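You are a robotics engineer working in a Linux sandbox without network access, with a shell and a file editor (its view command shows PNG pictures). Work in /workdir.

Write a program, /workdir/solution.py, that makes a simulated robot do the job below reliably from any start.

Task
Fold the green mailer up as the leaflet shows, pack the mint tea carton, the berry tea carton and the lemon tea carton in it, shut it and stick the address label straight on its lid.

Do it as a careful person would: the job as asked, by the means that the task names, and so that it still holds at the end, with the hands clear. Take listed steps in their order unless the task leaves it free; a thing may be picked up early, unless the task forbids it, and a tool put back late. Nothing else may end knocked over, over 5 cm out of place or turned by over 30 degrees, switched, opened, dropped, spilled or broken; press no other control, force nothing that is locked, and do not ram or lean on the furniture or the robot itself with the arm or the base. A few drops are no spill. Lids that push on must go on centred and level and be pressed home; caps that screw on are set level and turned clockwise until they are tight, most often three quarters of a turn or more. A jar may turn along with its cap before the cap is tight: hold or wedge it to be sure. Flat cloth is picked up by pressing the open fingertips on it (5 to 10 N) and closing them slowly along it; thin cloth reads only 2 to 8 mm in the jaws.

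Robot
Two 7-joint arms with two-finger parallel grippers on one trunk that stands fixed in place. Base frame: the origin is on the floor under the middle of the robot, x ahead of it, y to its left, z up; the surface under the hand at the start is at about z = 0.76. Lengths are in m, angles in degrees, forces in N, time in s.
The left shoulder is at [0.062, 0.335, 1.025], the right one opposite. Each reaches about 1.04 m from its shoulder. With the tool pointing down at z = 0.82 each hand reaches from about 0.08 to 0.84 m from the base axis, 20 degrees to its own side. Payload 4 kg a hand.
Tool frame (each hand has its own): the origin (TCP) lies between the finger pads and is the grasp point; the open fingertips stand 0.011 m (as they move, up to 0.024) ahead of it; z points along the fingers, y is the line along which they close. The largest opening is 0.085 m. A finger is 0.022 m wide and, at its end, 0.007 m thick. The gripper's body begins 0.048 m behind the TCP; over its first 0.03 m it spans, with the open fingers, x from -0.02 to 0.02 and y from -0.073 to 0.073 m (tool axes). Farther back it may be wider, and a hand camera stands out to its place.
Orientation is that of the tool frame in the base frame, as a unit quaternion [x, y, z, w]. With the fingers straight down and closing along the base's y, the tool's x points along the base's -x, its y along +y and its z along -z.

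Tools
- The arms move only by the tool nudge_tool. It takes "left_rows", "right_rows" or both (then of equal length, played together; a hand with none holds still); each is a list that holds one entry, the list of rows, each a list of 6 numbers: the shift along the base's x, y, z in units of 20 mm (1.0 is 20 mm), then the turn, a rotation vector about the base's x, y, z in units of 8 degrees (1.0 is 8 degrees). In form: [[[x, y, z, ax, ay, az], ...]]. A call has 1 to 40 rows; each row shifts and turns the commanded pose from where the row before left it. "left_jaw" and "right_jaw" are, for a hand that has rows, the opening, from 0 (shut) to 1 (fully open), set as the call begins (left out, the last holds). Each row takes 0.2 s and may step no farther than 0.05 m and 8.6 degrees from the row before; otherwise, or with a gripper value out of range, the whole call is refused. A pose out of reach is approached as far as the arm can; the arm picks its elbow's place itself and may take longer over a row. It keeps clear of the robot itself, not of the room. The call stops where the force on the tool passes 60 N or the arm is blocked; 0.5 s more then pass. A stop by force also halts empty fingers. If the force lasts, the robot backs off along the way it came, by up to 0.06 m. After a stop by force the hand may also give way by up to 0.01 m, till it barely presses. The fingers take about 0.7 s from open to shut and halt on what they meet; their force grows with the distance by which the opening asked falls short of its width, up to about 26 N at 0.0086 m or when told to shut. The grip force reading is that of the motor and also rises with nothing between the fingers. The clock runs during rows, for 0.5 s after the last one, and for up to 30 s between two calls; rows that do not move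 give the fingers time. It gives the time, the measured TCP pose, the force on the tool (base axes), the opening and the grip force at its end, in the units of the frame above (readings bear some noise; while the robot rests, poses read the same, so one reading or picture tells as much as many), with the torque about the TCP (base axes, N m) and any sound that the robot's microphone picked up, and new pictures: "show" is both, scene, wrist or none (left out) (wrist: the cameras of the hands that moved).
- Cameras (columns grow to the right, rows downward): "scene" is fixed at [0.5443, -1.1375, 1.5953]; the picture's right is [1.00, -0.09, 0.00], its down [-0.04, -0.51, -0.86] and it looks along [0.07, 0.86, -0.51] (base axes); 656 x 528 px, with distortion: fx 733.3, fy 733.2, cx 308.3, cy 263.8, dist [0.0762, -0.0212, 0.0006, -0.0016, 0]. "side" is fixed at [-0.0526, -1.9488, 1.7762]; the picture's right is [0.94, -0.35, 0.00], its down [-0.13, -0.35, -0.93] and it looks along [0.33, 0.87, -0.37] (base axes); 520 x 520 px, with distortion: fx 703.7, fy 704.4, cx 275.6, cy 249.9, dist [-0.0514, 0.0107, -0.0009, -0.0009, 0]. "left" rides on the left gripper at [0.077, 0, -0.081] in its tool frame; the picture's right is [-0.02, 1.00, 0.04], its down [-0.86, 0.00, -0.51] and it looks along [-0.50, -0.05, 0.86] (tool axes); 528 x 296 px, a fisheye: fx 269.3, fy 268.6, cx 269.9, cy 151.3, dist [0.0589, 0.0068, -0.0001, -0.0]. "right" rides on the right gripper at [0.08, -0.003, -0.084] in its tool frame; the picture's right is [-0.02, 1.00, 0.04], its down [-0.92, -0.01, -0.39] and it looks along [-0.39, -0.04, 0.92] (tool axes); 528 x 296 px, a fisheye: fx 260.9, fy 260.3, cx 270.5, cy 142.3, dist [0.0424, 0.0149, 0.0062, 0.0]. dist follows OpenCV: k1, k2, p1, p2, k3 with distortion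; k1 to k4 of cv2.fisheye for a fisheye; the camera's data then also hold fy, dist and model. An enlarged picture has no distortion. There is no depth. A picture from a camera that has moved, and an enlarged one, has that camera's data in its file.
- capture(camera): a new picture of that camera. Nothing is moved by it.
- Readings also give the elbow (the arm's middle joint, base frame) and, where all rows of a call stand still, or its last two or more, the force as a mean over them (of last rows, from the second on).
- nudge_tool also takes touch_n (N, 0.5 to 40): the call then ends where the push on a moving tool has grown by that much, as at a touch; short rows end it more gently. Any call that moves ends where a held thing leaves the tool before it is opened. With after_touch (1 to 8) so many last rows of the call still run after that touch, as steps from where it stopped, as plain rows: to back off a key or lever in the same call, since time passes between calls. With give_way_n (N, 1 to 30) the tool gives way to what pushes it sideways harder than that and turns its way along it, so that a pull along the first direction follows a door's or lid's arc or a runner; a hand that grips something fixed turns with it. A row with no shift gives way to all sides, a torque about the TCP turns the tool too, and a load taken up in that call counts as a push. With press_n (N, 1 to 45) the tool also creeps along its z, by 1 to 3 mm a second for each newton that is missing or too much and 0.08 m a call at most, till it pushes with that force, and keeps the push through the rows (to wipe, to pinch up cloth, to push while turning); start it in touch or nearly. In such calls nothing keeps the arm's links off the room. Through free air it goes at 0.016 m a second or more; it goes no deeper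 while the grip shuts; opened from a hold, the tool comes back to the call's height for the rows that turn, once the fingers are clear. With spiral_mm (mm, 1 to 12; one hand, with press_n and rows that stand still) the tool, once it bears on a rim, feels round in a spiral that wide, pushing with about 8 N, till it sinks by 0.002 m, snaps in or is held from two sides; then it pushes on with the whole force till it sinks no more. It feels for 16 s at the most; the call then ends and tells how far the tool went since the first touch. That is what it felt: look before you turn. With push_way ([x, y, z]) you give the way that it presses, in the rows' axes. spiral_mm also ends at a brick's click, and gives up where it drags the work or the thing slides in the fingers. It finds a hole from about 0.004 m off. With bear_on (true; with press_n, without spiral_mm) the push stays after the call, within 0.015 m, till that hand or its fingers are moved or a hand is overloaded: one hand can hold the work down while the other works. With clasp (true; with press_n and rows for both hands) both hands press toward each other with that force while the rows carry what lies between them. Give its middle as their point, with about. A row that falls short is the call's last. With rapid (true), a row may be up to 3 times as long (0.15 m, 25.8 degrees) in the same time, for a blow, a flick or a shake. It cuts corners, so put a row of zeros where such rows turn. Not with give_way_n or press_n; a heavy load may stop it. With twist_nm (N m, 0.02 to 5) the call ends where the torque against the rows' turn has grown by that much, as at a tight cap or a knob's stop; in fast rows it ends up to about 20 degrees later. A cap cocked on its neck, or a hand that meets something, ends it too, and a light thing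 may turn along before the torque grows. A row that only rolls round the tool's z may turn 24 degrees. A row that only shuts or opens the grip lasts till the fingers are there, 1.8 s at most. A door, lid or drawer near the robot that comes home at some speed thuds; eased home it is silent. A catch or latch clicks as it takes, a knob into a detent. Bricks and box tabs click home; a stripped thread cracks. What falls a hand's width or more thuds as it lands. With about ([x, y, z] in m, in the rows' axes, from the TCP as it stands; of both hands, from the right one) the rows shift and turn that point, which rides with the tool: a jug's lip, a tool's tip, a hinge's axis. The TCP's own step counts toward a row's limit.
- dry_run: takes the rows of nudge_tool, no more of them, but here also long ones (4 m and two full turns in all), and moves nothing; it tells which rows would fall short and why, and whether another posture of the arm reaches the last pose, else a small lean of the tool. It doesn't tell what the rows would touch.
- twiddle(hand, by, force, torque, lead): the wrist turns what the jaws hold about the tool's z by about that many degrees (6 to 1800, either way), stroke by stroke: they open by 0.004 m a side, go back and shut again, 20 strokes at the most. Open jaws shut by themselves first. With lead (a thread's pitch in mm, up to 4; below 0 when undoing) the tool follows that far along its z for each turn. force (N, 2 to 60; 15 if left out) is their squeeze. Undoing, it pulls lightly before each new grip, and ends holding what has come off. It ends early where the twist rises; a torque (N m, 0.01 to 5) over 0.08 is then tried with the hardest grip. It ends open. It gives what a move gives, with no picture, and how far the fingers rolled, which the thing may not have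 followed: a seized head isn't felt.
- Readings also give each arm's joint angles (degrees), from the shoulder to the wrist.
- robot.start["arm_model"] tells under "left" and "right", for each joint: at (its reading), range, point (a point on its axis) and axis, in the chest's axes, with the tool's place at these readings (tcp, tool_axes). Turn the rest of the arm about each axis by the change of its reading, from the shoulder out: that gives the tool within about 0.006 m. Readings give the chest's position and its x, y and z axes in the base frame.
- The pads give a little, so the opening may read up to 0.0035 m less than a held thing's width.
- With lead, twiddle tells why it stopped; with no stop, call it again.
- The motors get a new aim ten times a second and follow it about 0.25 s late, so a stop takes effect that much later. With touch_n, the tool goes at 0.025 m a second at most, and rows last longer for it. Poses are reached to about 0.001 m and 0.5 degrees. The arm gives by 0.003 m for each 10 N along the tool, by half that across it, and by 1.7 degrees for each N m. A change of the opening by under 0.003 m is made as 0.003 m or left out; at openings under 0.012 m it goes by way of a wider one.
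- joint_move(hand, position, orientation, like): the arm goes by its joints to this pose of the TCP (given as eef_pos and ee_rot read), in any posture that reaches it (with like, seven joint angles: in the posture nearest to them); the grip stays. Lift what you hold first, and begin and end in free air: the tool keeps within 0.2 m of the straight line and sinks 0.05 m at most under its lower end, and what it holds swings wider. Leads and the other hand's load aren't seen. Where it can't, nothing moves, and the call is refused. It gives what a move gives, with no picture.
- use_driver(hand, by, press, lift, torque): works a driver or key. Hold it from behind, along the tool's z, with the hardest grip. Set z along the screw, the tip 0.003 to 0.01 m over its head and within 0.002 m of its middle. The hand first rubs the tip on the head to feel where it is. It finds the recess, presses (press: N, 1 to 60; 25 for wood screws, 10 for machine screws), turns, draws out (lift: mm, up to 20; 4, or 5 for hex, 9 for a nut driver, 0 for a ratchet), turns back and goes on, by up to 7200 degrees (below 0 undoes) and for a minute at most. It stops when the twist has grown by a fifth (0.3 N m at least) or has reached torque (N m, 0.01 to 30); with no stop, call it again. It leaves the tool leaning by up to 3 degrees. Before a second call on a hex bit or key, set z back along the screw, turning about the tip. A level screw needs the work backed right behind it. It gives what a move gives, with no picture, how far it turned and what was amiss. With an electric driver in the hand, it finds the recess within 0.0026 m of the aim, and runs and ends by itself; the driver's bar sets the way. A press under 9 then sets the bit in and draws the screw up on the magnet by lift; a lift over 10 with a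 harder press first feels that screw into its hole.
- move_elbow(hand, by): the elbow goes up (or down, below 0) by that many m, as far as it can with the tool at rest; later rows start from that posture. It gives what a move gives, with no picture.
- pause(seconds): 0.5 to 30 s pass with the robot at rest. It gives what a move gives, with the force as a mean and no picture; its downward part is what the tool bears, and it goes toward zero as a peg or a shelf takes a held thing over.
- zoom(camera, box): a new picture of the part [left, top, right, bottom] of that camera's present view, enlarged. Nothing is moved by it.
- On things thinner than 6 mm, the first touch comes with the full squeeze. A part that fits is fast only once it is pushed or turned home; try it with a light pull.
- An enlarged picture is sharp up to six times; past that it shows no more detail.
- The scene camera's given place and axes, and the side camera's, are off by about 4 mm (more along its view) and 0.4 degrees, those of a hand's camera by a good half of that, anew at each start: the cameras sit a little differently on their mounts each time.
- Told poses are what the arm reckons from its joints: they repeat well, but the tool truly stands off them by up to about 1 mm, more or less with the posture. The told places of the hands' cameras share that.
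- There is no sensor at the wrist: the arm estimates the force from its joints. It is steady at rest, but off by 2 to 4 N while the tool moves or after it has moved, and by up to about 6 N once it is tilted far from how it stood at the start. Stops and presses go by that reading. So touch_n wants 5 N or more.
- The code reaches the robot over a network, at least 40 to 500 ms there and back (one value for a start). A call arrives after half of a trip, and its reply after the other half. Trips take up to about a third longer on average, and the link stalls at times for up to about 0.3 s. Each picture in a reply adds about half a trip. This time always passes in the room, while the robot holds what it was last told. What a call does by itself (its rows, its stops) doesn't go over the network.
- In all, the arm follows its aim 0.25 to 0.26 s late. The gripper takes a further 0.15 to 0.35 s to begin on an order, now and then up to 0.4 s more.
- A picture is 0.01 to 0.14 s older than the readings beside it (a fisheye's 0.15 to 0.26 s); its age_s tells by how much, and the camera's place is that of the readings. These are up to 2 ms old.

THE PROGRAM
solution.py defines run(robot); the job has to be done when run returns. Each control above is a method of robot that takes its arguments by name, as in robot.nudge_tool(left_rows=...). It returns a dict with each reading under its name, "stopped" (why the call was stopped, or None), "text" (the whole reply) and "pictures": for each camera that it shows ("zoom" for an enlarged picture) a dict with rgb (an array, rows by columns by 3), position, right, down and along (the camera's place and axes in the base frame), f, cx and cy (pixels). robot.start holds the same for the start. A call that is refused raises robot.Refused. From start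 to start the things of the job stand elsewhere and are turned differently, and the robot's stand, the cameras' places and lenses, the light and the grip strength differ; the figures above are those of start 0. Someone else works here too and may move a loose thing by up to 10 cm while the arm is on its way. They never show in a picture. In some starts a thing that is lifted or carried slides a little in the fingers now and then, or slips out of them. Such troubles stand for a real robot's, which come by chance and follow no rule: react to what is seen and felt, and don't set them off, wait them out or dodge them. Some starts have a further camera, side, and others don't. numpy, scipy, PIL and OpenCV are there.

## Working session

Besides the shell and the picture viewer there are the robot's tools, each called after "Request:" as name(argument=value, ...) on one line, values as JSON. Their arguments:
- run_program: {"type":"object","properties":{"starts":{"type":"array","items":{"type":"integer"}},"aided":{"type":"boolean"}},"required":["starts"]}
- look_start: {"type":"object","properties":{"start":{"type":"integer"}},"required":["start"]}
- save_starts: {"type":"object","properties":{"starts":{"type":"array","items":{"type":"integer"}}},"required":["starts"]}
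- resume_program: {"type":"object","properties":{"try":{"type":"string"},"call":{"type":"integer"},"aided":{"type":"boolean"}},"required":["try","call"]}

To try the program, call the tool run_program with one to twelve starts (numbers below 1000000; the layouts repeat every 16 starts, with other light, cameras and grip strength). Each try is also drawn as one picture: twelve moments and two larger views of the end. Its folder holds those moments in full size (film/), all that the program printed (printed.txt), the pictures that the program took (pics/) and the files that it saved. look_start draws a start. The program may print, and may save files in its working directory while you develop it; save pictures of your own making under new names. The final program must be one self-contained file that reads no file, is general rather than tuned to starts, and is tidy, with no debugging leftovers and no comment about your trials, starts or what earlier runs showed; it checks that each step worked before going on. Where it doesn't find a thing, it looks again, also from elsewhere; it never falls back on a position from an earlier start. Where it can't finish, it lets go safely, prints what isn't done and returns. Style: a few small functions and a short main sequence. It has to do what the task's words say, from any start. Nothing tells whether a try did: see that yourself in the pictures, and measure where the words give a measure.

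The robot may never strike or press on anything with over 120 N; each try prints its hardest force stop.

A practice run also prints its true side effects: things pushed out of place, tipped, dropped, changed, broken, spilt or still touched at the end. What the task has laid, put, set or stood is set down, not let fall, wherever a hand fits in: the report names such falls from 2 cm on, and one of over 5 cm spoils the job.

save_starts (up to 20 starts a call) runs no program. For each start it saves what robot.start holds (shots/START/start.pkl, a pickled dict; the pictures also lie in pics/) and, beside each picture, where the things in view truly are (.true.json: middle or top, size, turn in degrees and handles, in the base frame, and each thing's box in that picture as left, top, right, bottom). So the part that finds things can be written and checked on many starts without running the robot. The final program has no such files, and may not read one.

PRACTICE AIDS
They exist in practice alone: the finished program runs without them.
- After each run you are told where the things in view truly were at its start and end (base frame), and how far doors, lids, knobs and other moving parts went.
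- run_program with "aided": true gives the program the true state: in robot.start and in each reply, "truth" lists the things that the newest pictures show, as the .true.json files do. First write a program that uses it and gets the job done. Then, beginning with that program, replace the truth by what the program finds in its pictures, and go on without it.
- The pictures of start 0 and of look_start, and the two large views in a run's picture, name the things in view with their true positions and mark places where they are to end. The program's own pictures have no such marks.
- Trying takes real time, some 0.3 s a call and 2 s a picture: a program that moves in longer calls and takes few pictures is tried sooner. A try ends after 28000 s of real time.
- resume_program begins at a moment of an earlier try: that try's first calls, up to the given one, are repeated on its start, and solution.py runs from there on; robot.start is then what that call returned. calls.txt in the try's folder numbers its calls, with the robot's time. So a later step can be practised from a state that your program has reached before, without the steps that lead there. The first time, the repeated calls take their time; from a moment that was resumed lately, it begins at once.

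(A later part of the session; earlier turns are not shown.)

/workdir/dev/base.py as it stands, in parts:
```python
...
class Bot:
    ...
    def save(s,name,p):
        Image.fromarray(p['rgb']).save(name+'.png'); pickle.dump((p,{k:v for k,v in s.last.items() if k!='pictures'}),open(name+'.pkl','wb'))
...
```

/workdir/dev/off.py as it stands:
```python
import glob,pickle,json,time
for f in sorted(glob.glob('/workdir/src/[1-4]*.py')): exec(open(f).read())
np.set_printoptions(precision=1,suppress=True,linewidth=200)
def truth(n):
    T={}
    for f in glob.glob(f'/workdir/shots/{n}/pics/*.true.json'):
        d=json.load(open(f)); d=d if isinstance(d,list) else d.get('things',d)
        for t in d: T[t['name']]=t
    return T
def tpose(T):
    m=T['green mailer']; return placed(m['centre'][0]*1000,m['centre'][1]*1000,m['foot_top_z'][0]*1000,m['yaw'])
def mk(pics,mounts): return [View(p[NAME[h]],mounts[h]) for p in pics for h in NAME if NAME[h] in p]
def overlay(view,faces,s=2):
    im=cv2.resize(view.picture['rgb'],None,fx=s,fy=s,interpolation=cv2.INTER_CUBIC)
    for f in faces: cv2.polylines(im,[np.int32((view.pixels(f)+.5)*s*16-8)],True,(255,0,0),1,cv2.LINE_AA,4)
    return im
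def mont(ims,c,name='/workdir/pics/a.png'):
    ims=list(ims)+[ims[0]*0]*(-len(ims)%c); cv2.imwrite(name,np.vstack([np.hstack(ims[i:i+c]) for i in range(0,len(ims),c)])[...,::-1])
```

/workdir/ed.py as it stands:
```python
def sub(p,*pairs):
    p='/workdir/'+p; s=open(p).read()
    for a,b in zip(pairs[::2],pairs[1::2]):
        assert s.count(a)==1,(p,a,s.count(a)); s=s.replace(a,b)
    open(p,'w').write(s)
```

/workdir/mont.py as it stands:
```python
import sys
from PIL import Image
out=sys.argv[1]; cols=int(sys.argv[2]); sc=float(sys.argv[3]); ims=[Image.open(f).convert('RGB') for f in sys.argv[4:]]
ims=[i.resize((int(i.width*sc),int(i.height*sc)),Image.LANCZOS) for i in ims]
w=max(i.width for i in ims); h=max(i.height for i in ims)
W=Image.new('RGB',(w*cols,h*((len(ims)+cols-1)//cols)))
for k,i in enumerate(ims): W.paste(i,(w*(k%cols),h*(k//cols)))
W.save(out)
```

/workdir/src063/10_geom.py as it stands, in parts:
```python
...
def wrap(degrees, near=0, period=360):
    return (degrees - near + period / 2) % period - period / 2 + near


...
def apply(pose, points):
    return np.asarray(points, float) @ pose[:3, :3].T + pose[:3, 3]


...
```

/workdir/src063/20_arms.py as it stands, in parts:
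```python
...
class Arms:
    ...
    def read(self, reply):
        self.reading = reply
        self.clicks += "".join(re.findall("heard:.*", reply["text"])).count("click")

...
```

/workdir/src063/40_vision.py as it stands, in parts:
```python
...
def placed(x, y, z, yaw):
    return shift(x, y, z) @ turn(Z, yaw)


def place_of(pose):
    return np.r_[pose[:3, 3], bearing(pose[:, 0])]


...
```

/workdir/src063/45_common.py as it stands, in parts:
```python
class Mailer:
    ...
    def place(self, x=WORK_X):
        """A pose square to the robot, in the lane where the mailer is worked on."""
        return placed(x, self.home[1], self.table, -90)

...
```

```bash
cd /workdir && cat src/60_pack.py src/70_main.py dev/dbg.py dev/x1.py; cat brief.py; cat dev/evalmap.py dev/cmap.py
```

```text
def over_carton(carton, height):
    """The left hand with its fingertips `height` above a carton's top, closing across its width."""
    heading = wrap(place_of(carton)[3], bearing(carton[:3, 3] - shoulder(LEFT)) - 72, 180)
    return within_reach(LEFT, tool(carton[:3, 3] + height * Z, -Z, np.array([cos(heading), sin(heading), 0]), (0, 0, fingertip(55))))


def spot_carton(name, views, guess, reach):
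    pose, size, agreement = find_block(views, CARTONS[name], CARTON, guess, reach, (2, 3))
    seen(name + ' tea carton', views, block_faces(pose, *size, 0), agreement, pose, size)
    return (pose, size[0] * 0.68) if agreement > 0.5 else (None, None)


def stack_top(layer):
    return box.pose @ shift(0, 4, 20 + 17 * layer)


def find_carton(name, layer):
    """Searches the table and the mailer for a carton and ends with the left hand right above it."""
    for x, y in ((540, 330), (540, 200), (520, 30), (660, 400), (420, 400)):
        guess = placed(x, y + box.pose[1, 3], box.table + 25, -90)
        for height, reach in ((200, 270), (100, 132), (100, 132), (100, 132)):
            arms.travel({LEFT: over_carton(guess, height)}, box.table + (260 if height > 100 else 150), jaw=85)
            pose, width = spot_carton(name, arms.look(LEFT), guess, reach)
            if pose is None:
                break
            if height == 100 and apart(pose, guess) < 20:
                return pose, width
            inside = np.abs(pose - box.pose)[:2, 3].max() < 88
            guess = placed(*pose[:2, 3], stack_top(layer)[2, 3] if inside else box.table + 24, place_of(pose)[3])
    raise Unfinished(f"the {name} tea carton was not found")


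def pick_carton(name, layer):
    """Grips a carton. If a neighbour keeps the fingers out, it is slid to and fro to make room for the next try."""
    let_go(LEFT)
    carton, width = find_carton(name, layer)
    arms.move(LEFT, [over_carton(carton, 40)] * 4 + [over_carton(carton, 8)], jaw=width + 8)
    arms.exits[LEFT] = width + 8, [(0, 0, -90)]
    arms.move(LEFT, [over_carton(carton, -26)], stride=2, touch_n=6)
    depth = (over_carton(carton, 0) - arms.pose(LEFT))[2, 3]; note('down', depth)
    rise(LEFT, np.clip(depth - 13, 1, 13 if carton[2, 3] > box.table + 31 else 3))
    arms.grip(LEFT, width - 6); note('grasped', width, arms.reading['left_grasp_force'])
    if not arms.holding[LEFT]:
        if depth < 7:
            arms.move(LEFT, [over_carton(carton, -depth) @ shift(0, y, 0) for y in (0, 0, 0, 0, 18, -18, 0)], stride=4, jaw=20); note('shuffled')
        raise Unfinished(f"the fingers missed the {name} tea carton")


def set_carton(name, layer):
    """Carries a carton over the side wall and lowers it until it rests on the stack."""
    above = tool((0, 4, 112), point=(0, 0, 0))
    rise(LEFT, 30, stride=8)
    box.locate(arms.look(RIGHT))
    if local(LEFT)[0, 3] < -200:
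        travel(LEFT, shift(-235, 0, -57) @ above, height=55, stride=20); note('beside')
        go(LEFT, [shift(-170, 0, 0) @ above, above], stride=20)
    else:
        travel(LEFT, above, height=112, stride=20)
    for v in (-10, 10, 0):
        if not rise(LEFT, 17 * layer - 76, stride=5, touch_n=6):
            rise(LEFT, -50, stride=1.5, touch_n=5)
        note('set', local(LEFT)[:3, 3])
        if local(LEFT)[2, 3] < 78:
            return let_go(LEFT)
        go(LEFT, [above, shift(0, v, 0) @ above], stride=10)
    raise Unfinished(f"the {name} tea carton caught on the mailer's rim")


def stacked(name, layer):
    for u, z in ((0, 138), (-30, 120), (30, 170)):
        travel(LEFT, tool((u, 0, z)), height=140)
        carton, _ = spot_carton(name, arms.look(LEFT), stack_top(layer), 30)
        if carton is not None:
            return apart(carton, stack_top(layer)) < 16
    return False


def pack_carton(name, layer):
    if not arms.holding[LEFT]:
        persist(pick_carton, name, layer)
    set_carton(name, layer)
    if not stacked(name, layer):
        raise Unfinished(f"the {name} tea carton does not lie in its place")


def pack_cartons():
    find_mailer()
    for layer, name in enumerate(CARTONS):
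        persist(pack_carton, name, layer)
    find_mailer()


def spot_label(views, guess, reach):
    pose, size, agreement = find_block(views, white, LABEL, guess, reach, (0.15, 0.5))
    seen('address label', views, block_faces(pose, *size, 0), agreement, pose, size)
    return placed(*pose[:3, 3], wrap(place_of(pose)[3], place_of(guess)[3], 180)) if agreement > 0.5 else None


def find_label():
    """Finds the label from where it stands out against its dark feeder."""
    for views in surveys():
        feeder = find_block(views, black, FEEDER, shift(540, box.home[1] - 340, box.table + 60), 210, (1, 1))[0]
        seen('label feeder', views, block_faces(feeder, *FEEDER), 1, feeder)
        for yaw in (-90, -55, -125):
            label, views = placed(*feeder[:2, 3], box.table + 75, yaw) @ shift(0, -55, 0), []
            for back, height in ((140, 70), (112, 40)):
                if label is not None:
                    arms.travel({RIGHT: label @ tool((49, -back, height), leaning(X, 15), -X)}, box.table + 170)
                    views += arms.look(RIGHT)
                    label = spot_label(views, label, 102)
            if label is not None:
                return label
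    raise Unfinished("the address label was not found")


def label_grip(slant, tilt=0):
    """A grip on the corner of the label's free end, in the label's frame."""
    outward = np.array([cos(slant), -sin(slant), 0])
    return tool((13, -23, 0), leaning(outward, 90 - tilt), np.cross(Z, outward))


def pick_label():
    """Peels the label off its feeder and returns the slant of the grip."""
    let_go(RIGHT)
    label = find_label()
    slant = np.clip(place_of(label)[3] + 112, 0, 45)
    grip, back = label @ label_grip(slant, 12), (0, 9, -44)
    arms.travel({RIGHT: grip @ shift(back)}, box.table + 160, jaw=22); note('pre')
    arms.exits[RIGHT] = 22, [back]
    arms.move(RIGHT, [grip], stride=5, touch_n=10)
    arms.grip(RIGHT, 0); note('gripped')
    arms.move(RIGHT, [shift(10 * Z - 25 * label[:3, 1]) @ grip], stride=3); note('peeled')
    if not 0.15 < arms.opening(RIGHT) < 1.5:
        raise Unfinished("the fingers missed the address label")
    return slant


def fingers_on_label(u, v, height):
    return LABEL_PLACE @ tool((u, v, height), -Z, -X)


def label_slip(views, pose):
    """How far the label is seen to have slid from the pose in which the fingers should hold it."""
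    faces = lambda values: block_faces(pose @ placed(*values), *LABEL)
    values, agreement = refine(views, white, faces, np.zeros(4), [5, 5, 1, 8]); seen('address label', views, faces(values), agreement, pose @ placed(*values), values)
    return placed(*values[:2], 0, values[3]) if agreement > 0.6 else np.eye(4)


def lay_label(slant):
    """Brings the label's left edge down on the lid, pins it there and draws the holding fingers out."""
    grip = label_grip(slant)
    laid = LABEL_PLACE @ turn(-Y, 24 + slant / 9, (-25, 0, 0))
    arms.travel({LEFT: lookout(LEFT)}, box.table + 215)
    box.locate(arms.look(LEFT))
    travel(RIGHT, shift(0, 0, 12) @ laid @ grip, height=140); note('shown')
    travel(LEFT, fingers_on_label(-5, 0, 95), height=200, jaw=85)
    laid = laid @ np.linalg.inv(label_slip(arms.look(LEFT), arms.pose(RIGHT) @ np.linalg.inv(grip))) @ grip
    go(RIGHT, [shift(0, 0, 12) @ laid, shift(0, 0, 1.5) @ laid], stride=6); note('laid')
    travel(LEFT, fingers_on_label(-16, 27, 8), jaw=0)
    arms.grip(RIGHT, 8)
    press(LEFT, 12); note('pressed')
    go(RIGHT, [shift(25 * cos(slant), -25 * sin(slant), 4) @ laid], stride=2)
    arms.exits[RIGHT] = None, [(0, 0, -30)]
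    let_go(RIGHT); note('out')


def stick_label():
    lay_label(persist(pick_label))
    for u, v in ((12, 25), (12, 8), (-12, 8), (-12, -8), (12, -8), (12, -25), (-12, -25)):
        let_go(LEFT)
        go(LEFT, [fingers_on_label(u, v, 20), fingers_on_label(u, v, 2)])
        press(LEFT, 12)
    find_mailer()
    label = spot_label(arms.look(*NAME), box.pose @ LABEL_PLACE, 60)
    if label is None or abs(place_of(np.linalg.inv(box.pose) @ label)[3]) > 5:
        raise Unfinished("the address label was not seen straight on the shut lid")


def withdraw():
    """Sets down whatever is still held and takes the hands away."""
    for hand in NAME:
        with contextlib.suppress(Unfinished, arms.robot.Refused):
            if arms.holding[hand]:
                rise(hand, -120, stride=3, touch_n=6)
            let_go(hand)
            rise(hand, max(0, 215 - local(hand)[2, 3]))


def run(robot):
    global arms, box
    arms, box = Arms(robot), Mailer()
    jobs = [fold_mailer, pack_cartons, shut_mailer, stick_label]
    try:
        while jobs:
            jobs[0]()
            jobs.pop(0)
        print("The mailer is folded, packed, shut and labelled.")
    except (Unfinished, robot.Refused) as trouble:
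        withdraw()
        print(f"Stopped because {trouble}. Not done:", ", ".join(job.__name__.replace("_", " ") for job in jobs))
import pickle, time, sys
from PIL import Image
np.set_printoptions(precision=1, suppress=True, linewidth=200)
LOG, JLOG = open('log.txt', 'w'), open('joints.txt', 'w')
SHORT = {'front wall': 'F', 'back wall': 'B', 'lid': 'lid', 'tuck flap': 'tuck'}
for _s in ('left', 'right'):
    for _a, _b in (('front ear', 'fe'), ('back ear', 'be'), ('outer wall', 'o'), ('wall top', 't'), ('inner wall', 'i'), ('lid wing', 'w')):
        SHORT[_s + ' ' + _a] = _s[0].upper() + _b
N0 = 0
class Spy:
    def __init__(s, robot):
        s.r = robot; s.start = robot.start; s.Refused = robot.Refused; s.n = N0; s.last = robot.start; s.hand = 'right'; s.all = {}
        s.truth = {t['name']: t for t in robot.start.get('truth', [])}; s.cams = dict(robot.start.get('pictures') or {})
    def __getattr__(s, name):
        def call(**kw):
            if 'box' in globals(): remember()
            r = getattr(s.r, name)(**kw); s.n += 1
            if 'truth' in r: s.truth = {t['name']: t for t in r['truth']}
            if name in ('nudge_tool', 'pause'): s.all = {}
            s.all.update(s.truth); EVER.update(s.truth)
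            if 'clock' in r:
                s.last = r
                if 'left_joint angles' in r: print(s.n, name, f"{r['clock']:.0f}", *[np.round(np.r_[r[h + '_joint angles'], np.multiply(r[h + '_eef_pos'], 1000), r[h + '_contact_force']]).astype(int).tolist() for h in ('left', 'right')], file=JLOG, flush=True)
            for h in ('left', 'right'):
                if h + '_rows' in kw: s.hand = h
            if name not in ('zoom', 'capture'):
                extra = [l[:150] for l in r['text'].split('\n') if not l.startswith(('left_', 'right_', 'left j', 'right j', 'chest', 'clock', 'stops so far')) and 'as much as was asked' not in l]
                if extra: log('   !', s.n, name, extra)
            return r
        return call
def log(*a): print(*a, file=LOG, flush=True)
def parts(d):
    DONE = {'l': box.angles.get(('inner', LEFT)) and arms.clicks >= 4 or N0 > 200, 'r': box.angles.get(('inner', RIGHT)) and arms.clicks >= 2 or N0 > 200}
    return ' '.join(f"{SHORT.get(k[13:], k)}={t['now']:.0f}" for k, t in sorted(d.items()) if 'now' in t and abs(t['now']) > (7 if k.endswith('ear') else 2.5) and not (k.endswith('ear') and 85 < t['now'] < 95) and not (DONE.get(k[13]) and k.endswith(('r wall', 'top'))))
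def boxerr():
    m = spy.truth.get('green mailer')
    if not m or getattr(box, 'pose', None) is None: return ''
    p = apply(np.linalg.inv(box.pose), np.multiply(m['centre'], 1000))
    return f"box({p[0]:.0f},{p[1]:.0f},{p[2]:.0f},{(m['yaw'] - np.degrees(np.arctan2(box.pose[1, 0], box.pose[0, 0])) + 180) % 360 - 180:.0f},t{m['tilt']})"
JR = np.array([[-175, 175], [-126, 126], [-175, 175], [2, 145], [-175, 175], [-117, 117], [-175, 175]])
def joints():
    out = ''
    for h in ('left', 'right'):
        q = np.array(spy.last[h + '_joint angles']); m = np.minimum(q - JR[:, 0], JR[:, 1] - q)
        out += ''.join(f' {h[0]}j{i + 1}={q[i]:.0f}' for i in np.where(m < 10)[0])
    return out
def note(*a):
    remember()
    h = spy.hand; r = spy.last
    R = box.pose[:3, :3] if getattr(box, 'pose', None) is not None else np.eye(3)
    k = LEFT if h == 'left' else RIGHT
    e = R.T @ (arms.pose(k) - arms.aim[k])[:3, 3]
    f = lambda v: '(' + ','.join(f'{x:.0f}' for x in v) + ')'
    log(f"#{spy.n}", *[f'{x:.1f}' if isinstance(x, float) else x for x in a], h[0], 'F' + f(R.T @ r[h + '_contact_force']), 'e' + f(e), f"w{r[h + '_gripper_width'] * 1000:.1f}", boxerr(), parts(spy.truth), joints())
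def keep(name, p):
    Image.fromarray(p['rgb']).save(name + '.png'); pickle.dump((p, {k: v for k, v in spy.last.items() if k != 'pictures'}, spy.truth), open(name + '.pkl', 'wb'))
def snap(name, size=380, at=(0, 20, 80), cam='scene', world=None):
    pic = spy.cams.get(cam) or spy.capture(camera=cam)['pictures'][cam]
    spy.cams[cam] = pic
    P = (apply(box.pose, at) if world is None else np.asarray(world)) / 1000; d = P - pic['position']; z = d @ pic['along']
    c = np.array([pic['cx'] + pic['f'] * (d @ pic['right']) / z, pic['cy'] + pic['f'] * (d @ pic['down']) / z]); h = size / 2000 * pic['f'] / z
    H, W = pic['rgb'].shape[:2]; hw = h * W / H
    r = spy.zoom(camera=cam, box=[int(max(0, c[0] - hw)), int(max(0, c[1] - h)), int(min(W, c[0] + hw)), int(min(H, c[1] + h))])
    im = r['pictures']['zoom']['rgb'].copy(); cv2.putText(im, f'{spy.n} {name}', (5, 25), 0, 0.9, (255, 0, 0), 2)
    Image.fromarray(im).save(f's{spy.n:03d}_{name}.png')
    allparts()
def allparts(cams=None):
    d = {}; cams = cams or ('scene', 'left' if spy.hand == 'right' else 'right', spy.hand)
    for c in cams:
        spy.capture(camera=c); d.update(spy.truth)
    ALL.update(d); log('      all:', parts(d))
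ALL = {}
class Box: pose = None
def true_pose():
    m = spy.truth['green mailer']
    ax = [t['axis'] for k, t in spy.truth.items() if k.endswith('right outer wall')]
    return shift(m['centre'][0] * 1000, m['centre'][1] * 1000, m['foot_top_z'][0] * 1000) @ turn(Z, m['yaw'])
def setup(robot):
    global spy, arms, box
    spy = Spy(robot); arms = Arms(spy); box = Mailer()

real_run = run
def run(robot):
    import traceback
    setup(robot)
    if STATE: restore(STATE)
    try: main()
    except Exception:
        log(traceback.format_exc().strip().split('\n')[-1], [f.name + str(f.lineno) for f in traceback.extract_tb(sys.exc_info()[2])]); snap('fail')
    try: result()
    except Exception as e: log('no result', e)
    pickle.dump(SEEN, open('seen.pkl', 'wb')); pickle.dump(STATES, open('states.pkl', 'wb'))
def hush():
    try: spy.r.zoom(camera='scene', box=[0, 0, 40, 32])
    except Exception: pass


class Abort(Exception): pass
SEEN = []; STATES = {}
def remember():
    STATES[spy.n] = (place_of(box.pose).tolist(), {k: float(v) for k, v in box.angles.items()}, {h: (c.error.tolist(), c.gains.tolist()) for h, c in arms.cameras.items()}, {h: bool(v) for h, v in arms.holding.items()}, {h: (o, np.array(w).tolist()) for h, (o, w) in arms.exits.items()}, None if box.home is None else [float(v) for v in box.home], arms.clicks)
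def restore(st):
    box.pose, box.angles = placed(*st[0]), st[1]; arms.holding = st[3]; arms.exits = st[4]; box.home = st[5]; arms.clicks = st[6]; box.clearance = lambda pose: 50
    for h, (e, g) in st[2].items(): arms.cameras[h].error, arms.cameras[h].gains = np.array(e), np.float32(g)
def short(k): return {'front': 'F', 'back': 'B'}.get(k, k) if isinstance(k, str) else 'LxR'[k[1] + 1] + k[0][0]
def seen(name, views, faces, q, pose, more=''):
    t = spy.all.get('green mailer' if name == 'mailer' else name); e = ''
    if t:
        T = placed(t['centre'][0] * 1000, t['centre'][1] * 1000, t['foot_top_z'][name != 'mailer'] * 1000, t['yaw']); e = place_of(np.linalg.inv(T) @ pose); e[3] = wrap(e[3], 0, 180)
        e = f"err {e} tilt {t['tilt']}" + ('' if name == 'mailer' else f" size {t['size'][0] * 1000:.0f}x{t['size'][1] * 1000:.0f}")
    if isinstance(more, dict): more = ' '.join(f'{short(k)}={v:.0f}' for k, v in more.items()) + ' | ' + parts(spy.all)
    log(f'#{spy.n} [{len(SEEN)}] see {name[:7]} q={q:.2f}', place_of(pose if name == 'mailer' else np.linalg.inv(box.pose) @ pose), e, more)
    SEEN.append((name, [(v.picture, v.camera.error, v.camera.gains) for v in views], faces, pose, dict(spy.all), dict(box.angles)))

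EVER = {}
def rel(name):
    m, t = EVER.get('green mailer'), EVER.get(name)
    if not t: return ''
    T = lambda t, k: placed(t['centre'][0] * 1000, t['centre'][1] * 1000, t['foot_top_z'][k] * 1000, t['yaw'])
    return f"{name[:5]} {place_of(np.linalg.inv(T(m, 0) if m else box.pose) @ T(t, 1)).round()} t{t['tilt']}"
def result():
    if EVER: log('RESULT', *[rel(n) for n in ('mint tea carton', 'berry tea carton', 'lemon tea carton', 'address label')], parts(EVER))
    hush()
def main():
    import builtins
    global print
    print = lambda *a, **k: builtins.print(*a, **k) if k else log('RESULT', *a)
    real_run(spy)
import sys,glob,re,os
tail=int(sys.argv[1]) if len(sys.argv)>1 else 4
runs=sorted(glob.glob('/workdir/runs/[0-9]*_start*')); n=sys.argv[2] if len(sys.argv)>2 else os.path.basename(runs[-1])[:3]
for d in runs:
    if not os.path.basename(d).startswith(n): continue
    L=open(d+'/log.txt').read().rstrip().split('\n'); print('==',os.path.basename(d),len(L))
    for i,l in enumerate(L):
        hot=re.search(r'^\S*(Error|Unfinished|Slipped|Refused)|TROUBLE|RETRY|RESULT|   ! (?!\d+ nudge_tool \[.heard: click, click.\])',l)
        if hot or i>=len(L)-tail: print(l[:190].replace('  ',' '))
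import sys,os
exec(open('/workdir/dev/seen.py').read())
from multiprocessing import Pool
src=open('/workdir/src/40_vision.py').read(); src=src[src.index('def clearance_map'):]
V=[]
for a,b in eval(sys.argv[1]):
    assert a in src; exec(src.replace(a,b)); V.append(clearance_map)
def sd(P,half,pts):
    d=np.abs(apply(np.linalg.inv(P),pts)[:,:2])-half; return (np.linalg.norm(np.maximum(d,0),axis=1)+np.minimum(d.max(1),0)).min()
def job(run):
    global box
    name,views,faces,pose,*_=load(run,0); _S.clear(); lay=int(run[9:])%16; T=truth(lay); P=lambda t:placed(t['centre'][0]*1000,t['centre'][1]*1000,0,t['yaw']); out=[]
    if 'tea carton board' not in T: return lay,None
    B=T['tea carton board']; pts=np.vstack(list(OUTLINES.values()))
    for cm in V:
        box=Mailer(); box.pose,box.clearance=pose,cm(views,pose); box.home=choose_home(); W=way_home()
        p=np.vstack([apply(q,pts) for q in W+[box.place()]])
        out.append((box.home[1],sd(P(B),np.multiply(B['size'][:2],500),p),sd(P(T['address label'])@shift(0,55,0),(60,52),p) if 'address label' in T else 99))
    return lay,out
runs=[os.path.basename(d) for d in sorted(glob.glob('/workdir/runs/0[5-9]*_start*')) if os.path.basename(d)[:3] in ('053','054','056','057','062','063') and os.path.exists(d+'/seen.pkl')]
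R=Pool(2).map(job,runs)
for lay in range(16):
    r=np.array([o for l,o in R if l==lay and o])
    if len(r): print(lay,len(r),' | '.join('y %.0f..%.0f board %.0f feeder %.0f'%(r[:,k,0].min(),r[:,k,0].max(),r[:,k,1].min(),r[:,k,2].min()) for k in range(len(V))))
import sys
exec(open('/workdir/dev/seen.py').read())
src=open('/workdir/src/40_vision.py').read(); src=src[src.index('def clearance_map'):].replace('def clearance_map','def cm2').replace('    return lambda','    return grid,free,lambda'); exec(src)
ims=[]
def rect(t): 
    return block_faces(placed(t['centre'][0]*1000,t['centre'][1]*1000,0,t['yaw']),t['size'][0]*1000,t['size'][1]*1000,0)[0]
for a in sys.argv[1:]:
    run=a.replace('s','_start'); name,views,faces,pose,*_=load(run,0); grid,free,cl=cm2(views,pose); box=Mailer(); box.pose,box.clearance=pose,cl; box.home=choose_home(); T=truth(int(run[9:])%16)
    top=np.nanmax([sample(v.rgb,v.pixels(grid)) for v in views],0); im=cv2.resize(np.uint8(np.clip(np.nan_to_num(top),0,255)),None,fx=2,fy=2)
    cv2.drawContours(im,cv2.findContours(cv2.resize(free,None,fx=2,fy=2),1,1)[0],-1,(255,0,0),1)
    px=lambda p:np.int32((p-grid[0,0])[:,:2]/2)
    for f in mailer_faces(box.place()): cv2.polylines(im,[px(f)],True,(0,0,255),1)
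    for k in ('tea carton board','label feeder'):
        if k in T: cv2.polylines(im,[px(rect(T[k]))],True,(255,255,255),1)
    print(a,box.home); ims.append(im[:,120:420])
mont(ims,len(ims))
```

```bash
cd /workdir && ls runs | tail -30 && ls runs/063_start9046 runs/063_start9046/film && head -30 runs/063_start9046/log.txt | cut -c1-200 && cat dev/seen.py && ls -d runs/*start22 runs/*start6 2>/dev/null
```

```text
057_start30
057_start31
057_start32
058_start22
059_start22
060_start22
061_start1009
061_start2003
061_start3012
061_start4005
061_start5000
061_start6010
061_start7003
061_start8013
062_start1025
062_start2019
062_start3028
062_start4021
062_start5016
062_start6026
062_start7019
062_start8029
063_start9005
063_start9013
063_start9028
063_start9046
063_start9064
063_start9072
063_start9090
063_start9117
runs/063_start9046:
calls.txt
film
film.png
joints.txt
log.txt
pics
printed.txt
seen.pkl
solution.py
states.pkl

runs/063_start9046/film:
00_0s.png
01_53s.png
02_82s.png
03_140s.png
04_214s.png
05_281s.png
06_394s.png
07_494s.png
08_693s.png
09_956s.png
10_1066s.png
11_1224s.png
#11 [0] see mailer q=1.00 [ 578.6 -110.6  761.  -134.3]  
   home [485.  -92.6]
#13 felt r F(1,0,2) e(0,0,0) w0.0   
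#17 [1] see mailer q=0.98 [ 578.2 -110.5  763.4 -134.4]   | 
#19 slid [ 4.  -2.3  7.3] r F(6,-1,9) e(4,2,5) w0.0   
#25 [2] see mailer q=0.12 [506.2 -93.7 763.4 -93.4]   | 
#25 [3] see mailer q=0.98 [ 520.3  -98.   763.4 -105.7]   | 
#27 slid [ 3.  -0.6  7.6] r F(5,-3,10) e(2,-1,5) w0.0   
#33 [4] see mailer q=0.26 [509.7 -91.2 763.4 -97.3]   | 
#33 [5] see mailer q=0.98 [ 513.8  -95.   763.4 -101.9]   | 
#35 slid [ 4.6 -1.1  5.4] r F(2,-2,11) e(1,1,5) w0.0   
#41 [6] see mailer q=0.98 [505.4 -92.4 763.4 -96.8]   | 
#43 slid [ 4.5 -0.3  9. ] r F(-1,-1,11) e(-0,1,5) w0.0   
#49 [7] see mailer q=0.98 [497.7 -92.  763.4 -92.6]   | 
#54 felt l F(0,-0,0) e(0,0,0) w0.0   
#56 touch 67.1 l F(-2,-9,1) e(-0,-6,-1) w85.7   
#57 lifted 65.7 l F(-2,-12,10) e(0,-9,2) w85.7   
#62 over l F(-2,-5,9) e(0,-1,3) w0.0   
#71 [8] see mailer q=0.89 [496.9 -92.8 762.7 -92.6]  F=85 | 
#71 [9] see mailer q=0.77 [496.9 -92.7 762.7 -92.6]  F=46 | 
#71 [10] see mailer q=0.75 [496.9 -92.7 762.7 -92.6]  F=0 | 
#74 taken l F(-0,2,2) e(-0,0,1) w3.1   
#76 rolled l F(-1,1,2) e(0,-1,-1) w2.9   
#79 taken r F(4,1,0) e(1,1,1) w2.9   
#80 bent [ 4.6 -7.2 14.1] r F(7,5,14) e(2,3,6) w3.1   
#81 bent [ 3.  -1.8  3.8] r F(2,3,4) e(0,0,0) w3.6   
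#83 bent [ 2.  -5.   5.5] r F(5,2,6) e(0,-1,1) w2.9   
#94 [11] see mailer q=0.84 [519.7 -93.6 762.7 -90. ]  F=85 B=76 lid=-31 | 
#94 [12] see mailer q=0.84 [519.7 -93.6 762.7 -90. ]  F=85 B=76 lid=-31 | 
#94 [13] see mailer q=0.40 [519.7 -91.2 762.7 -90. ]  F=85 B=-7 lid=-5 | 
exec(open('/workdir/dev/off.py').read())
_S={}
def load(run,i):
    if run not in _S: _S[run]=pickle.load(open(f'/workdir/runs/{run}/seen.pkl','rb'))
    name,vs,faces,pose,T,angles=_S[run][i]; views=[]
    for p,e,g in vs:
        c=Camera(); c.error,c.gains=np.array(e),np.float32(g); views.append(View(p,c))
    return name,views,faces,pose,T,angles
if __name__=='__main__' and 'seen.py' in __import__('sys').argv[0]:
    import sys; ims=[]
    for a in sys.argv[2:]:
        run,i=a.split(':'); name,views,faces,*_=load(run.replace('s','_start'),int(i)); ims+=[overlay(v,faces,float(sys.argv[1])) for v in views]
    mont(ims,2)
runs/037_start22
runs/053_start22
runs/056_start22
runs/057_start22
runs/058_start22
runs/059_start22
runs/060_start22
```

```bash
cd /workdir && python3 dev/cmap.py 063s9046 && nproc
```

```text
063s9046 (np.int64(485), np.float64(-90.59856203090837))
2/workdir/dev/cmap.py:9: RuntimeWarning: All-NaN axis encountered
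  top=np.nanmax([sample(v.rgb,v.pixels(grid)) for v in views],0); im=cv2.resize(np.uint8(np.clip(np.nan_to_num(top),0,255)),None,fx=2,fy=2)
```

View /workdir/pics/a.png

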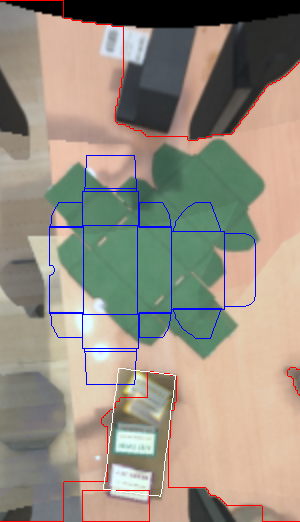

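```bash
cd /workdir && cat dev/off.py; cat dev/mont.py 2>/dev/null | head -20; ls; python3 - <<'E'
from PIL import Image
import glob
fs=sorted(glob.glob('runs/063_start9046/film/*.png'))[:6]
ims=[Image.open(f) for f in fs]; print(ims[0].size)
W,H=ims[0].size
o=Image.new('RGB',(W*3,H*2))
for i,m in enumerate(ims): o.paste(m,((i%3)*W,(i//3)*H))
o.save('pics/b.png')
E
```

```text
import glob,pickle,json,time
for f in sorted(glob.glob('/workdir/src/[1-4]*.py')): exec(open(f).read())
np.set_printoptions(precision=1,suppress=True,linewidth=200)
def truth(n):
    T={}
    for f in glob.glob(f'/workdir/shots/{n}/pics/*.true.json'):
        d=json.load(open(f)); d=d if isinstance(d,list) else d.get('things',d)
        for t in d: T[t['name']]=t
    return T
def tpose(T):
    m=T['green mailer']; return placed(m['centre'][0]*1000,m['centre'][1]*1000,m['foot_top_z'][0]*1000,m['yaw'])
def mk(pics,mounts): return [View(p[NAME[h]],mounts[h]) for p in pics for h in NAME if NAME[h] in p]
def overlay(view,faces,s=2):
    im=cv2.resize(view.picture['rgb'],None,fx=s,fy=s,interpolation=cv2.INTER_CUBIC)
    for f in faces: cv2.polylines(im,[np.int32((view.pixels(f)+.5)*s*16-8)],True,(255,0,0),1,cv2.LINE_AA,4)
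    return im
def mont(ims,c,name='/workdir/pics/a.png'):
    ims=list(ims)+[ims[0]*0]*(-len(ims)%c); cv2.imwrite(name,np.vstack([np.hstack(ims[i:i+c]) for i in range(0,len(ims),c)])[...,::-1])
__pycache__
brief.py
dev
ed.py
good057.py
joints.txt
last.sh
log.txt
mk.sh
mont.py
pics
runs
see.sh
shots
show_true.py
solution.py
src
src057
src062
src063
st.py
start0
strip.py
(640, 400)
```

View /workdir/pics/b.png

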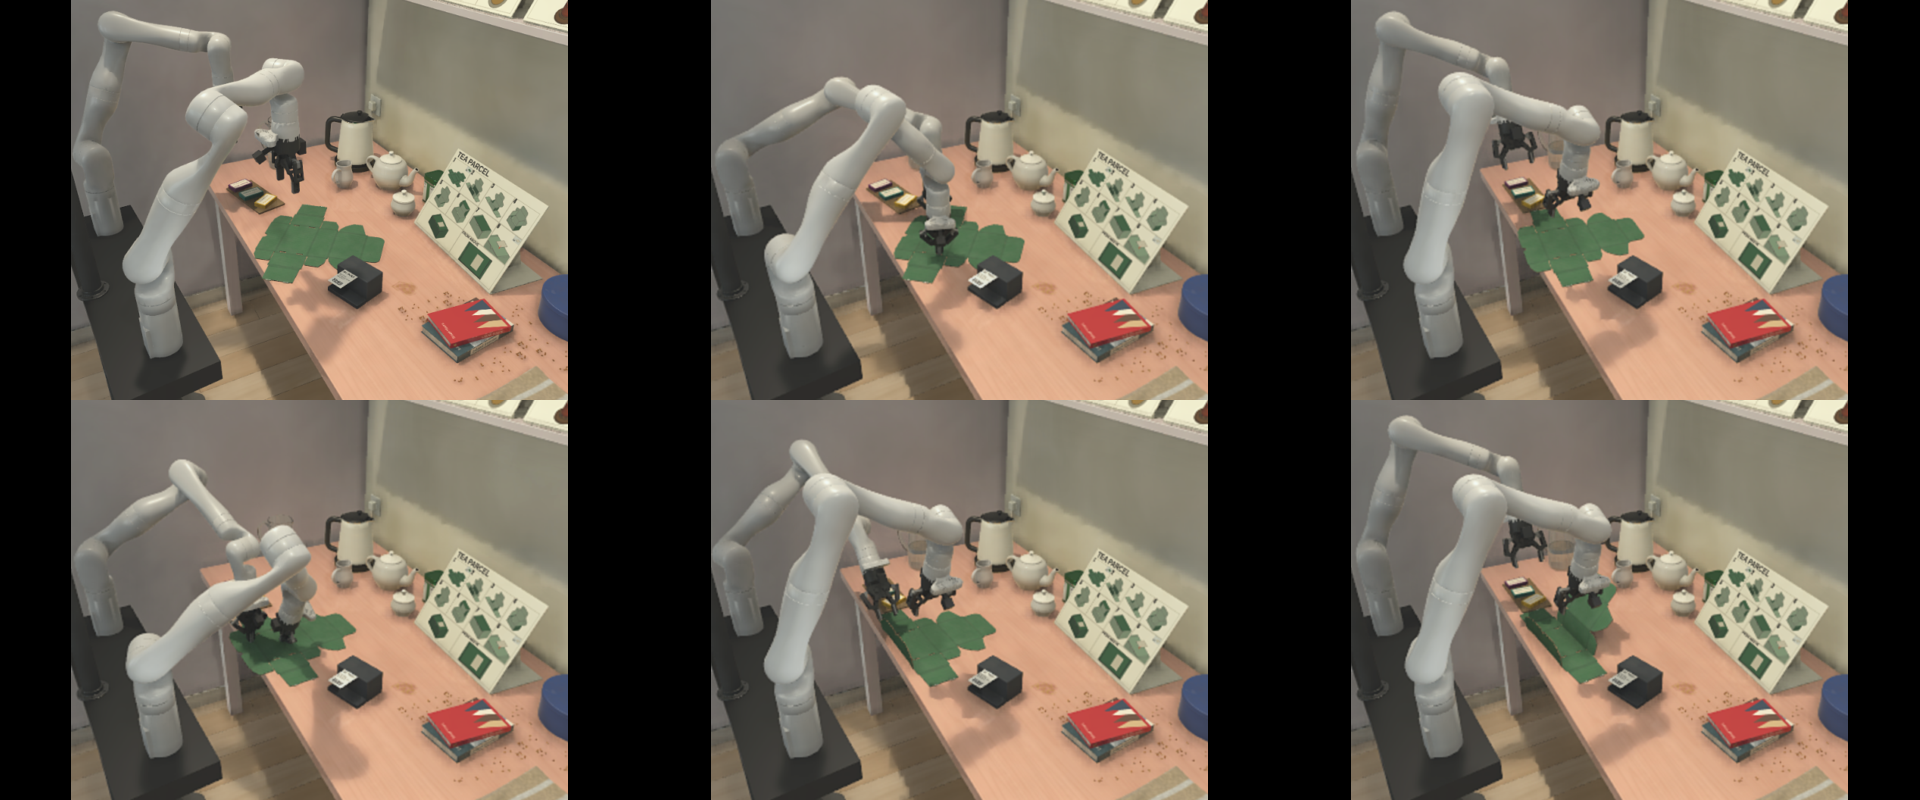

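```bash
cd /workdir && for r in 053_start22 056_start22 057_start22; do echo $r; head -14 runs/$r/log.txt | cut -c1-110 | grep -v slid; done; python3 - <<'E'
exec(open('/workdir/dev/off.py').read())
for n in range(16):
    T=truth(n); f=lambda k:(np.round(np.multiply(T[k]['centre'][:2],1000)).tolist(),round(T[k]['yaw']),np.round(np.multiply(T[k]['size'],1000)).tolist()) if k in T else None
    print(n,f('green mailer')[:2],f('tea carton board'),f('label feeder'),f('address label')[:2] if 'address label' in T else None)
E
```

```text
053_start22
#8 [0] see mailer q=1.00 [ 580.1 -111.5  761.7 -134.4] err [-1.1  0.5 -1.3 -0.4] tilt 0 
   home [ 485.  -121.5]
#10 felt r F(0,0,2) e(0,0,0) w0.0 box(1,-0,2,0,t0)  
#14 [1] see mailer q=0.99 [ 579.8 -111.8  763.1 -134.4] err [-0.7  0.5  0.1 -0.4] tilt 0  | 
#21 [2] see mailer q=0.11 [ 502.6 -124.   763.1  -91.5] err [  8.1 -13.7   0.1  14.5] tilt 0  | 
#21 [3] see mailer q=0.99 [ 518.8 -119.4  763.1 -105.7] err [-0.8  0.7  0.1  0.3] tilt 0  | 
#28 [4] see mailer q=1.00 [ 491.9 -121.3  763.1  -90.5] err [-0.8  0.8  0.1  0.5] tilt 0  | 
#33 felt l F(1,-0,0) e(0,0,0) w0.0 box(1,-1,2,-0,t0)  
#35 touch 68.2 l F(-0,-11,3) e(1,-7,-1) w85.6 box(1,-1,2,-0,t0)  
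#36 lifted 66.5 l F(-2,-12,6) e(1,-8,3) w85.6 box(1,-1,2,-0,t0) F=46 
#41 over l F(-1,-5,7) e(-0,-1,4) w0.0 box(1,-1,2,-0,t0) F=142 Lfe=-14 Rfe=-14 
#49 [5] see mailer q=0.92 [ 491.6 -121.3  763.1  -90.6] err [-0.7  0.6  0.1  0.4] tilt 0 F=85 | 
056_start22
#10 [0] see mailer q=1.00 [ 580.1 -111.5  761.8 -134.4] err [-1.2  0.5 -1.2 -0.4] tilt 0 
   home [ 485.  -123.5]
#12 felt r F(0,0,2) e(0,0,0) w0.0 box(1,-0,2,0,t0)  
#16 [1] see mailer q=0.99 [ 579.9 -111.6  763.  -134.4] err [-0.9  0.4 -0.  -0.4] tilt 0  | 
#24 [2] see mailer q=0.19 [ 508.3 -120.2  763.   -96.4] err [ 0.5 -5.7 -0.   6.6] tilt 0  | 
#24 [3] see mailer q=0.99 [ 514.9 -120.5  763.  -102.7] err [-0.6  0.7 -0.   0.3] tilt 0  | 
#32 [4] see mailer q=0.99 [ 506.6 -121.4  763.   -98. ] err [ 0.3  0.7 -0.   0. ] tilt 0  | 
#40 [5] see mailer q=0.99 [ 495.2 -121.9  763.   -91.7] err [-0.2  1.2 -0.   0.3] tilt 0  | 
#45 felt l F(0,2,0) e(0,0,0) w0.0 box(0,-1,2,-0,t0)  
#47 touch 67.9 l F(-1,-10,1) e(0,-7,-0) w85.6 box(0,-1,2,-0,t0)  
#48 lifted 66.5 l F(-2,-11,6) e(0,-8,3) w85.6 box(0,-0,2,-0,t0) F=46 
057_start22
#10 [0] see mailer q=1.00 [ 580.1 -111.3  761.9 -134.3] err [-1.2  0.3 -1.1 -0.3] tilt 0 
   home [ 485.  -123.3]
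#12 felt r F(0,0,3) e(0,0,0) w0.0 box(1,-0,2,0,t0)  
#16 [1] see mailer q=0.99 [ 580.  -111.5  763.  -134.4] err [-1.   0.4 -0.  -0.4] tilt 0  | 
#23 [2] see mailer q=0.99 [ 509.7 -121.2  763.  -100.8] err [ 0.1  0.7 -0.   0.2] tilt 0  | 
#31 [3] see mailer q=0.99 [ 498.5 -121.6  763.   -93.7] err [-0.4  0.5 -0.   0.3] tilt 0  | 
#36 felt l F(1,1,0) e(0,0,0) w0.0 box(0,-1,2,-0,t0)  
#38 touch 67.9 l F(0,-11,3) e(1,-7,-0) w85.6 box(0,-1,2,-0,t0)  
#39 lifted 66.4 l F(-2,-12,8) e(1,-8,3) w85.6 box(0,-1,2,-0,t0) F=46 
#44 over l F(-1,-7,5) e(0,-1,4) w0.0 box(0,-1,2,-0,t0) F=141 Lfe=-12 Rfe=-12 
#53 [4] see mailer q=0.95 [ 498.3 -122.   763.2  -93.7] err [-0.   0.3  0.2  0.3] tilt 0 F=85 | F=84
#53 [5] see mailer q=0.95 [ 498.3 -122.   763.2  -93.7] err [-0.   0.3  0.2  0.3] tilt 0 F=85 | F=84
0 ([567.0, 86.0], -100) ([519.0, 431.0], -68, [119.0, 228.0, 7.0]) None ([535.0, -247.0], -115)
1 ([479.0, -114.0], -84) ([529.0, 239.0], 94, [119.0, 254.0, 8.0]) ([444.0, -435.0], -115, [120.0, 118.0, 75.0]) ([400.0, -415.0], -115)
2 ([609.0, 132.0], -104) ([601.0, 439.0], 103, [118.0, 236.0, 8.0]) ([613.0, -192.0], -93, [120.0, 118.0, 75.0]) ([565.0, -190.0], -93)
3 ([606.0, 152.0], -126) ([584.0, 421.0], -82, [108.0, 241.0, 7.0]) ([551.0, -284.0], -110, [120.0, 118.0, 75.0]) ([506.0, -268.0], -110)
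4 ([508.0, -15.0], -87) ([606.0, 322.0], 88, [106.0, 237.0, 8.0]) None ([482.0, -356.0], -75)
5 ([551.0, 19.0], -120) ([570.0, 390.0], -67, [104.0, 253.0, 7.0]) None ([539.0, -262.0], -123)
6 ([579.0, -112.0], -135) ([578.0, 234.0], 7, [115.0, 244.0, 8.0]) None ([543.0, -449.0], -77)
7 ([474.0, 17.0], -82) ([494.0, 364.0], -85, [112.0, 258.0, 8.0]) None ([474.0, -358.0], -99)
8 ([482.0, 87.0], -123) ([429.0, 377.0], -75, [119.0, 230.0, 8.0]) None ([445.0, -289.0], -76)
9 ([594.0, 12.0], 30) ([561.0, 352.0], -99, [107.0, 251.0, 7.0]) ([576.0, -278.0], -93, [120.0, 118.0, 75.0]) ([528.0, -276.0], -93)
10 ([587.0, 14.0], -81) None ([603.0, -366.0], -125, [120.0, 118.0, 75.0]) ([564.0, -339.0], -125)
11 ([439.0, 116.0], -120) ([422.0, 415.0], -83, [114.0, 234.0, 8.0]) None ([388.0, -254.0], -92)
12 ([532.0, 79.0], -49) ([486.0, 413.0], -64, [117.0, 258.0, 8.0]) None ([487.0, -322.0], -101)
13 ([501.0, 53.0], -137) ([486.0, 392.0], -95, [107.0, 253.0, 9.0]) None ([494.0, -385.0], -51)
14 ([503.0, 50.0], -107) ([408.0, 402.0], 158, [107.0, 231.0, 8.0]) None ([430.0, -241.0], -102)
15 ([549.0, 53.0], -131) ([593.0, 317.0], -87, [117.0, 256.0, 8.0]) None ([449.0, -286.0], -108)
```

```bash
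cd /workdir && python3 - <<'E'
from ed import sub
sub('dev/evalmap.py',"p=np.vstack([apply(q,pts) for q in W+[box.place()]])","W=[pose]+W; W=[placed(*s) for a,b in zip(W,W[1:]) for s in np.linspace(place_of(a),np.r_[b[:3,3],wrap(place_of(b)[3],place_of(a)[3])],6)[1:]]; p=np.vstack([apply(q,pts) for q in W+[box.place()]])")
E
time python3 dev/evalmap.py "[('cell, blank','cell, blank'),('sample(view.rgb[..., 1], view.pixels(grid))','sample(view.rgb[..., 1] * ~tinted(48, 20, 0.29)(view.rgb), view.pixels(grid))'),('    free = cv2.morph','    for colour in CARTONS.values():\n        carton, _, agreement = find_block(views[::2], colour, CARTON, shift(pose[:3, 3] + (0, 330, 24)), 180, (2, 3))\n        free &= agreement * paint(map(cells, block_faces(carton, 100, 70, 0)), grid.shape) < 0.5\n    free = cv2.morph')]" 2>&1 | grep -v Warn
```

```text
0 3 y 60..60 board 48 feeder 24 | y 60..60 board 48 feeder 24 | y 60..60 board 48 feeder 24
1 2 y -75..-72 board 15 feeder 29 | y -72..-37 board -20 feeder 31 | y -75..-72 board 15 feeder 29
2 5 y 115..117 board 8 feeder 17 | y 106..117 board 8 feeder 8 | y 114..117 board 8 feeder 15
3 2 y 39..42 board 17 feeder 22 | y 39..42 board 17 feeder 22 | y 39..42 board 17 feeder 22
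4 3 y -1..1 board 40 feeder 33 | y 1..29 board 12 feeder 33 | y -1..1 board 40 feeder 33
5 3 y 42..42 board 22 feeder 27 | y 18..42 board 22 feeder 6 | y 42..42 board 22 feeder 27
6 4 y -123..-91 board -29 feeder 18 | y -123..-121 board -2 feeder 18 | y -125..-122 board -1 feeder 18
7 3 y 0..0 board 62 feeder 70 | y 72..74 board -2 feeder 97 | y 0..0 board 62 feeder 70
8 3 y 45..54 board 28 feeder 21 | y -19..75 board 8 feeder -38 | y 45..54 board 28 feeder 21
9 2 y 41..41 board 15 feeder 17 | y 41..41 board 15 feeder 17 | y 41..41 board 16 feeder 17
11 2 y 57..60 board 18 feeder 22 | y 66..75 board -2 feeder 10 | y 57..60 board 18 feeder 22
12 1 y 7..7 board 29 feeder 32 | y 95..95 board 4 feeder 95 | y 7..7 board 29 feeder 32
13 4 y -1..1 board 73 feeder 41 | y -24..7 board 61 feeder 18 | y -1..1 board 73 feeder 41
14 3 y 63..67 board 11 feeder 9 | y 55..55 board 4 feeder -7 | y 63..65 board 22 feeder 9
15 2 y 11..11 board 6 feeder 10 | y 23..23 board -1 feeder 12 | y 7..7 board 6 feeder 7
real	0m21.217s
user	0m37.768s
sys	0m0.859s
```

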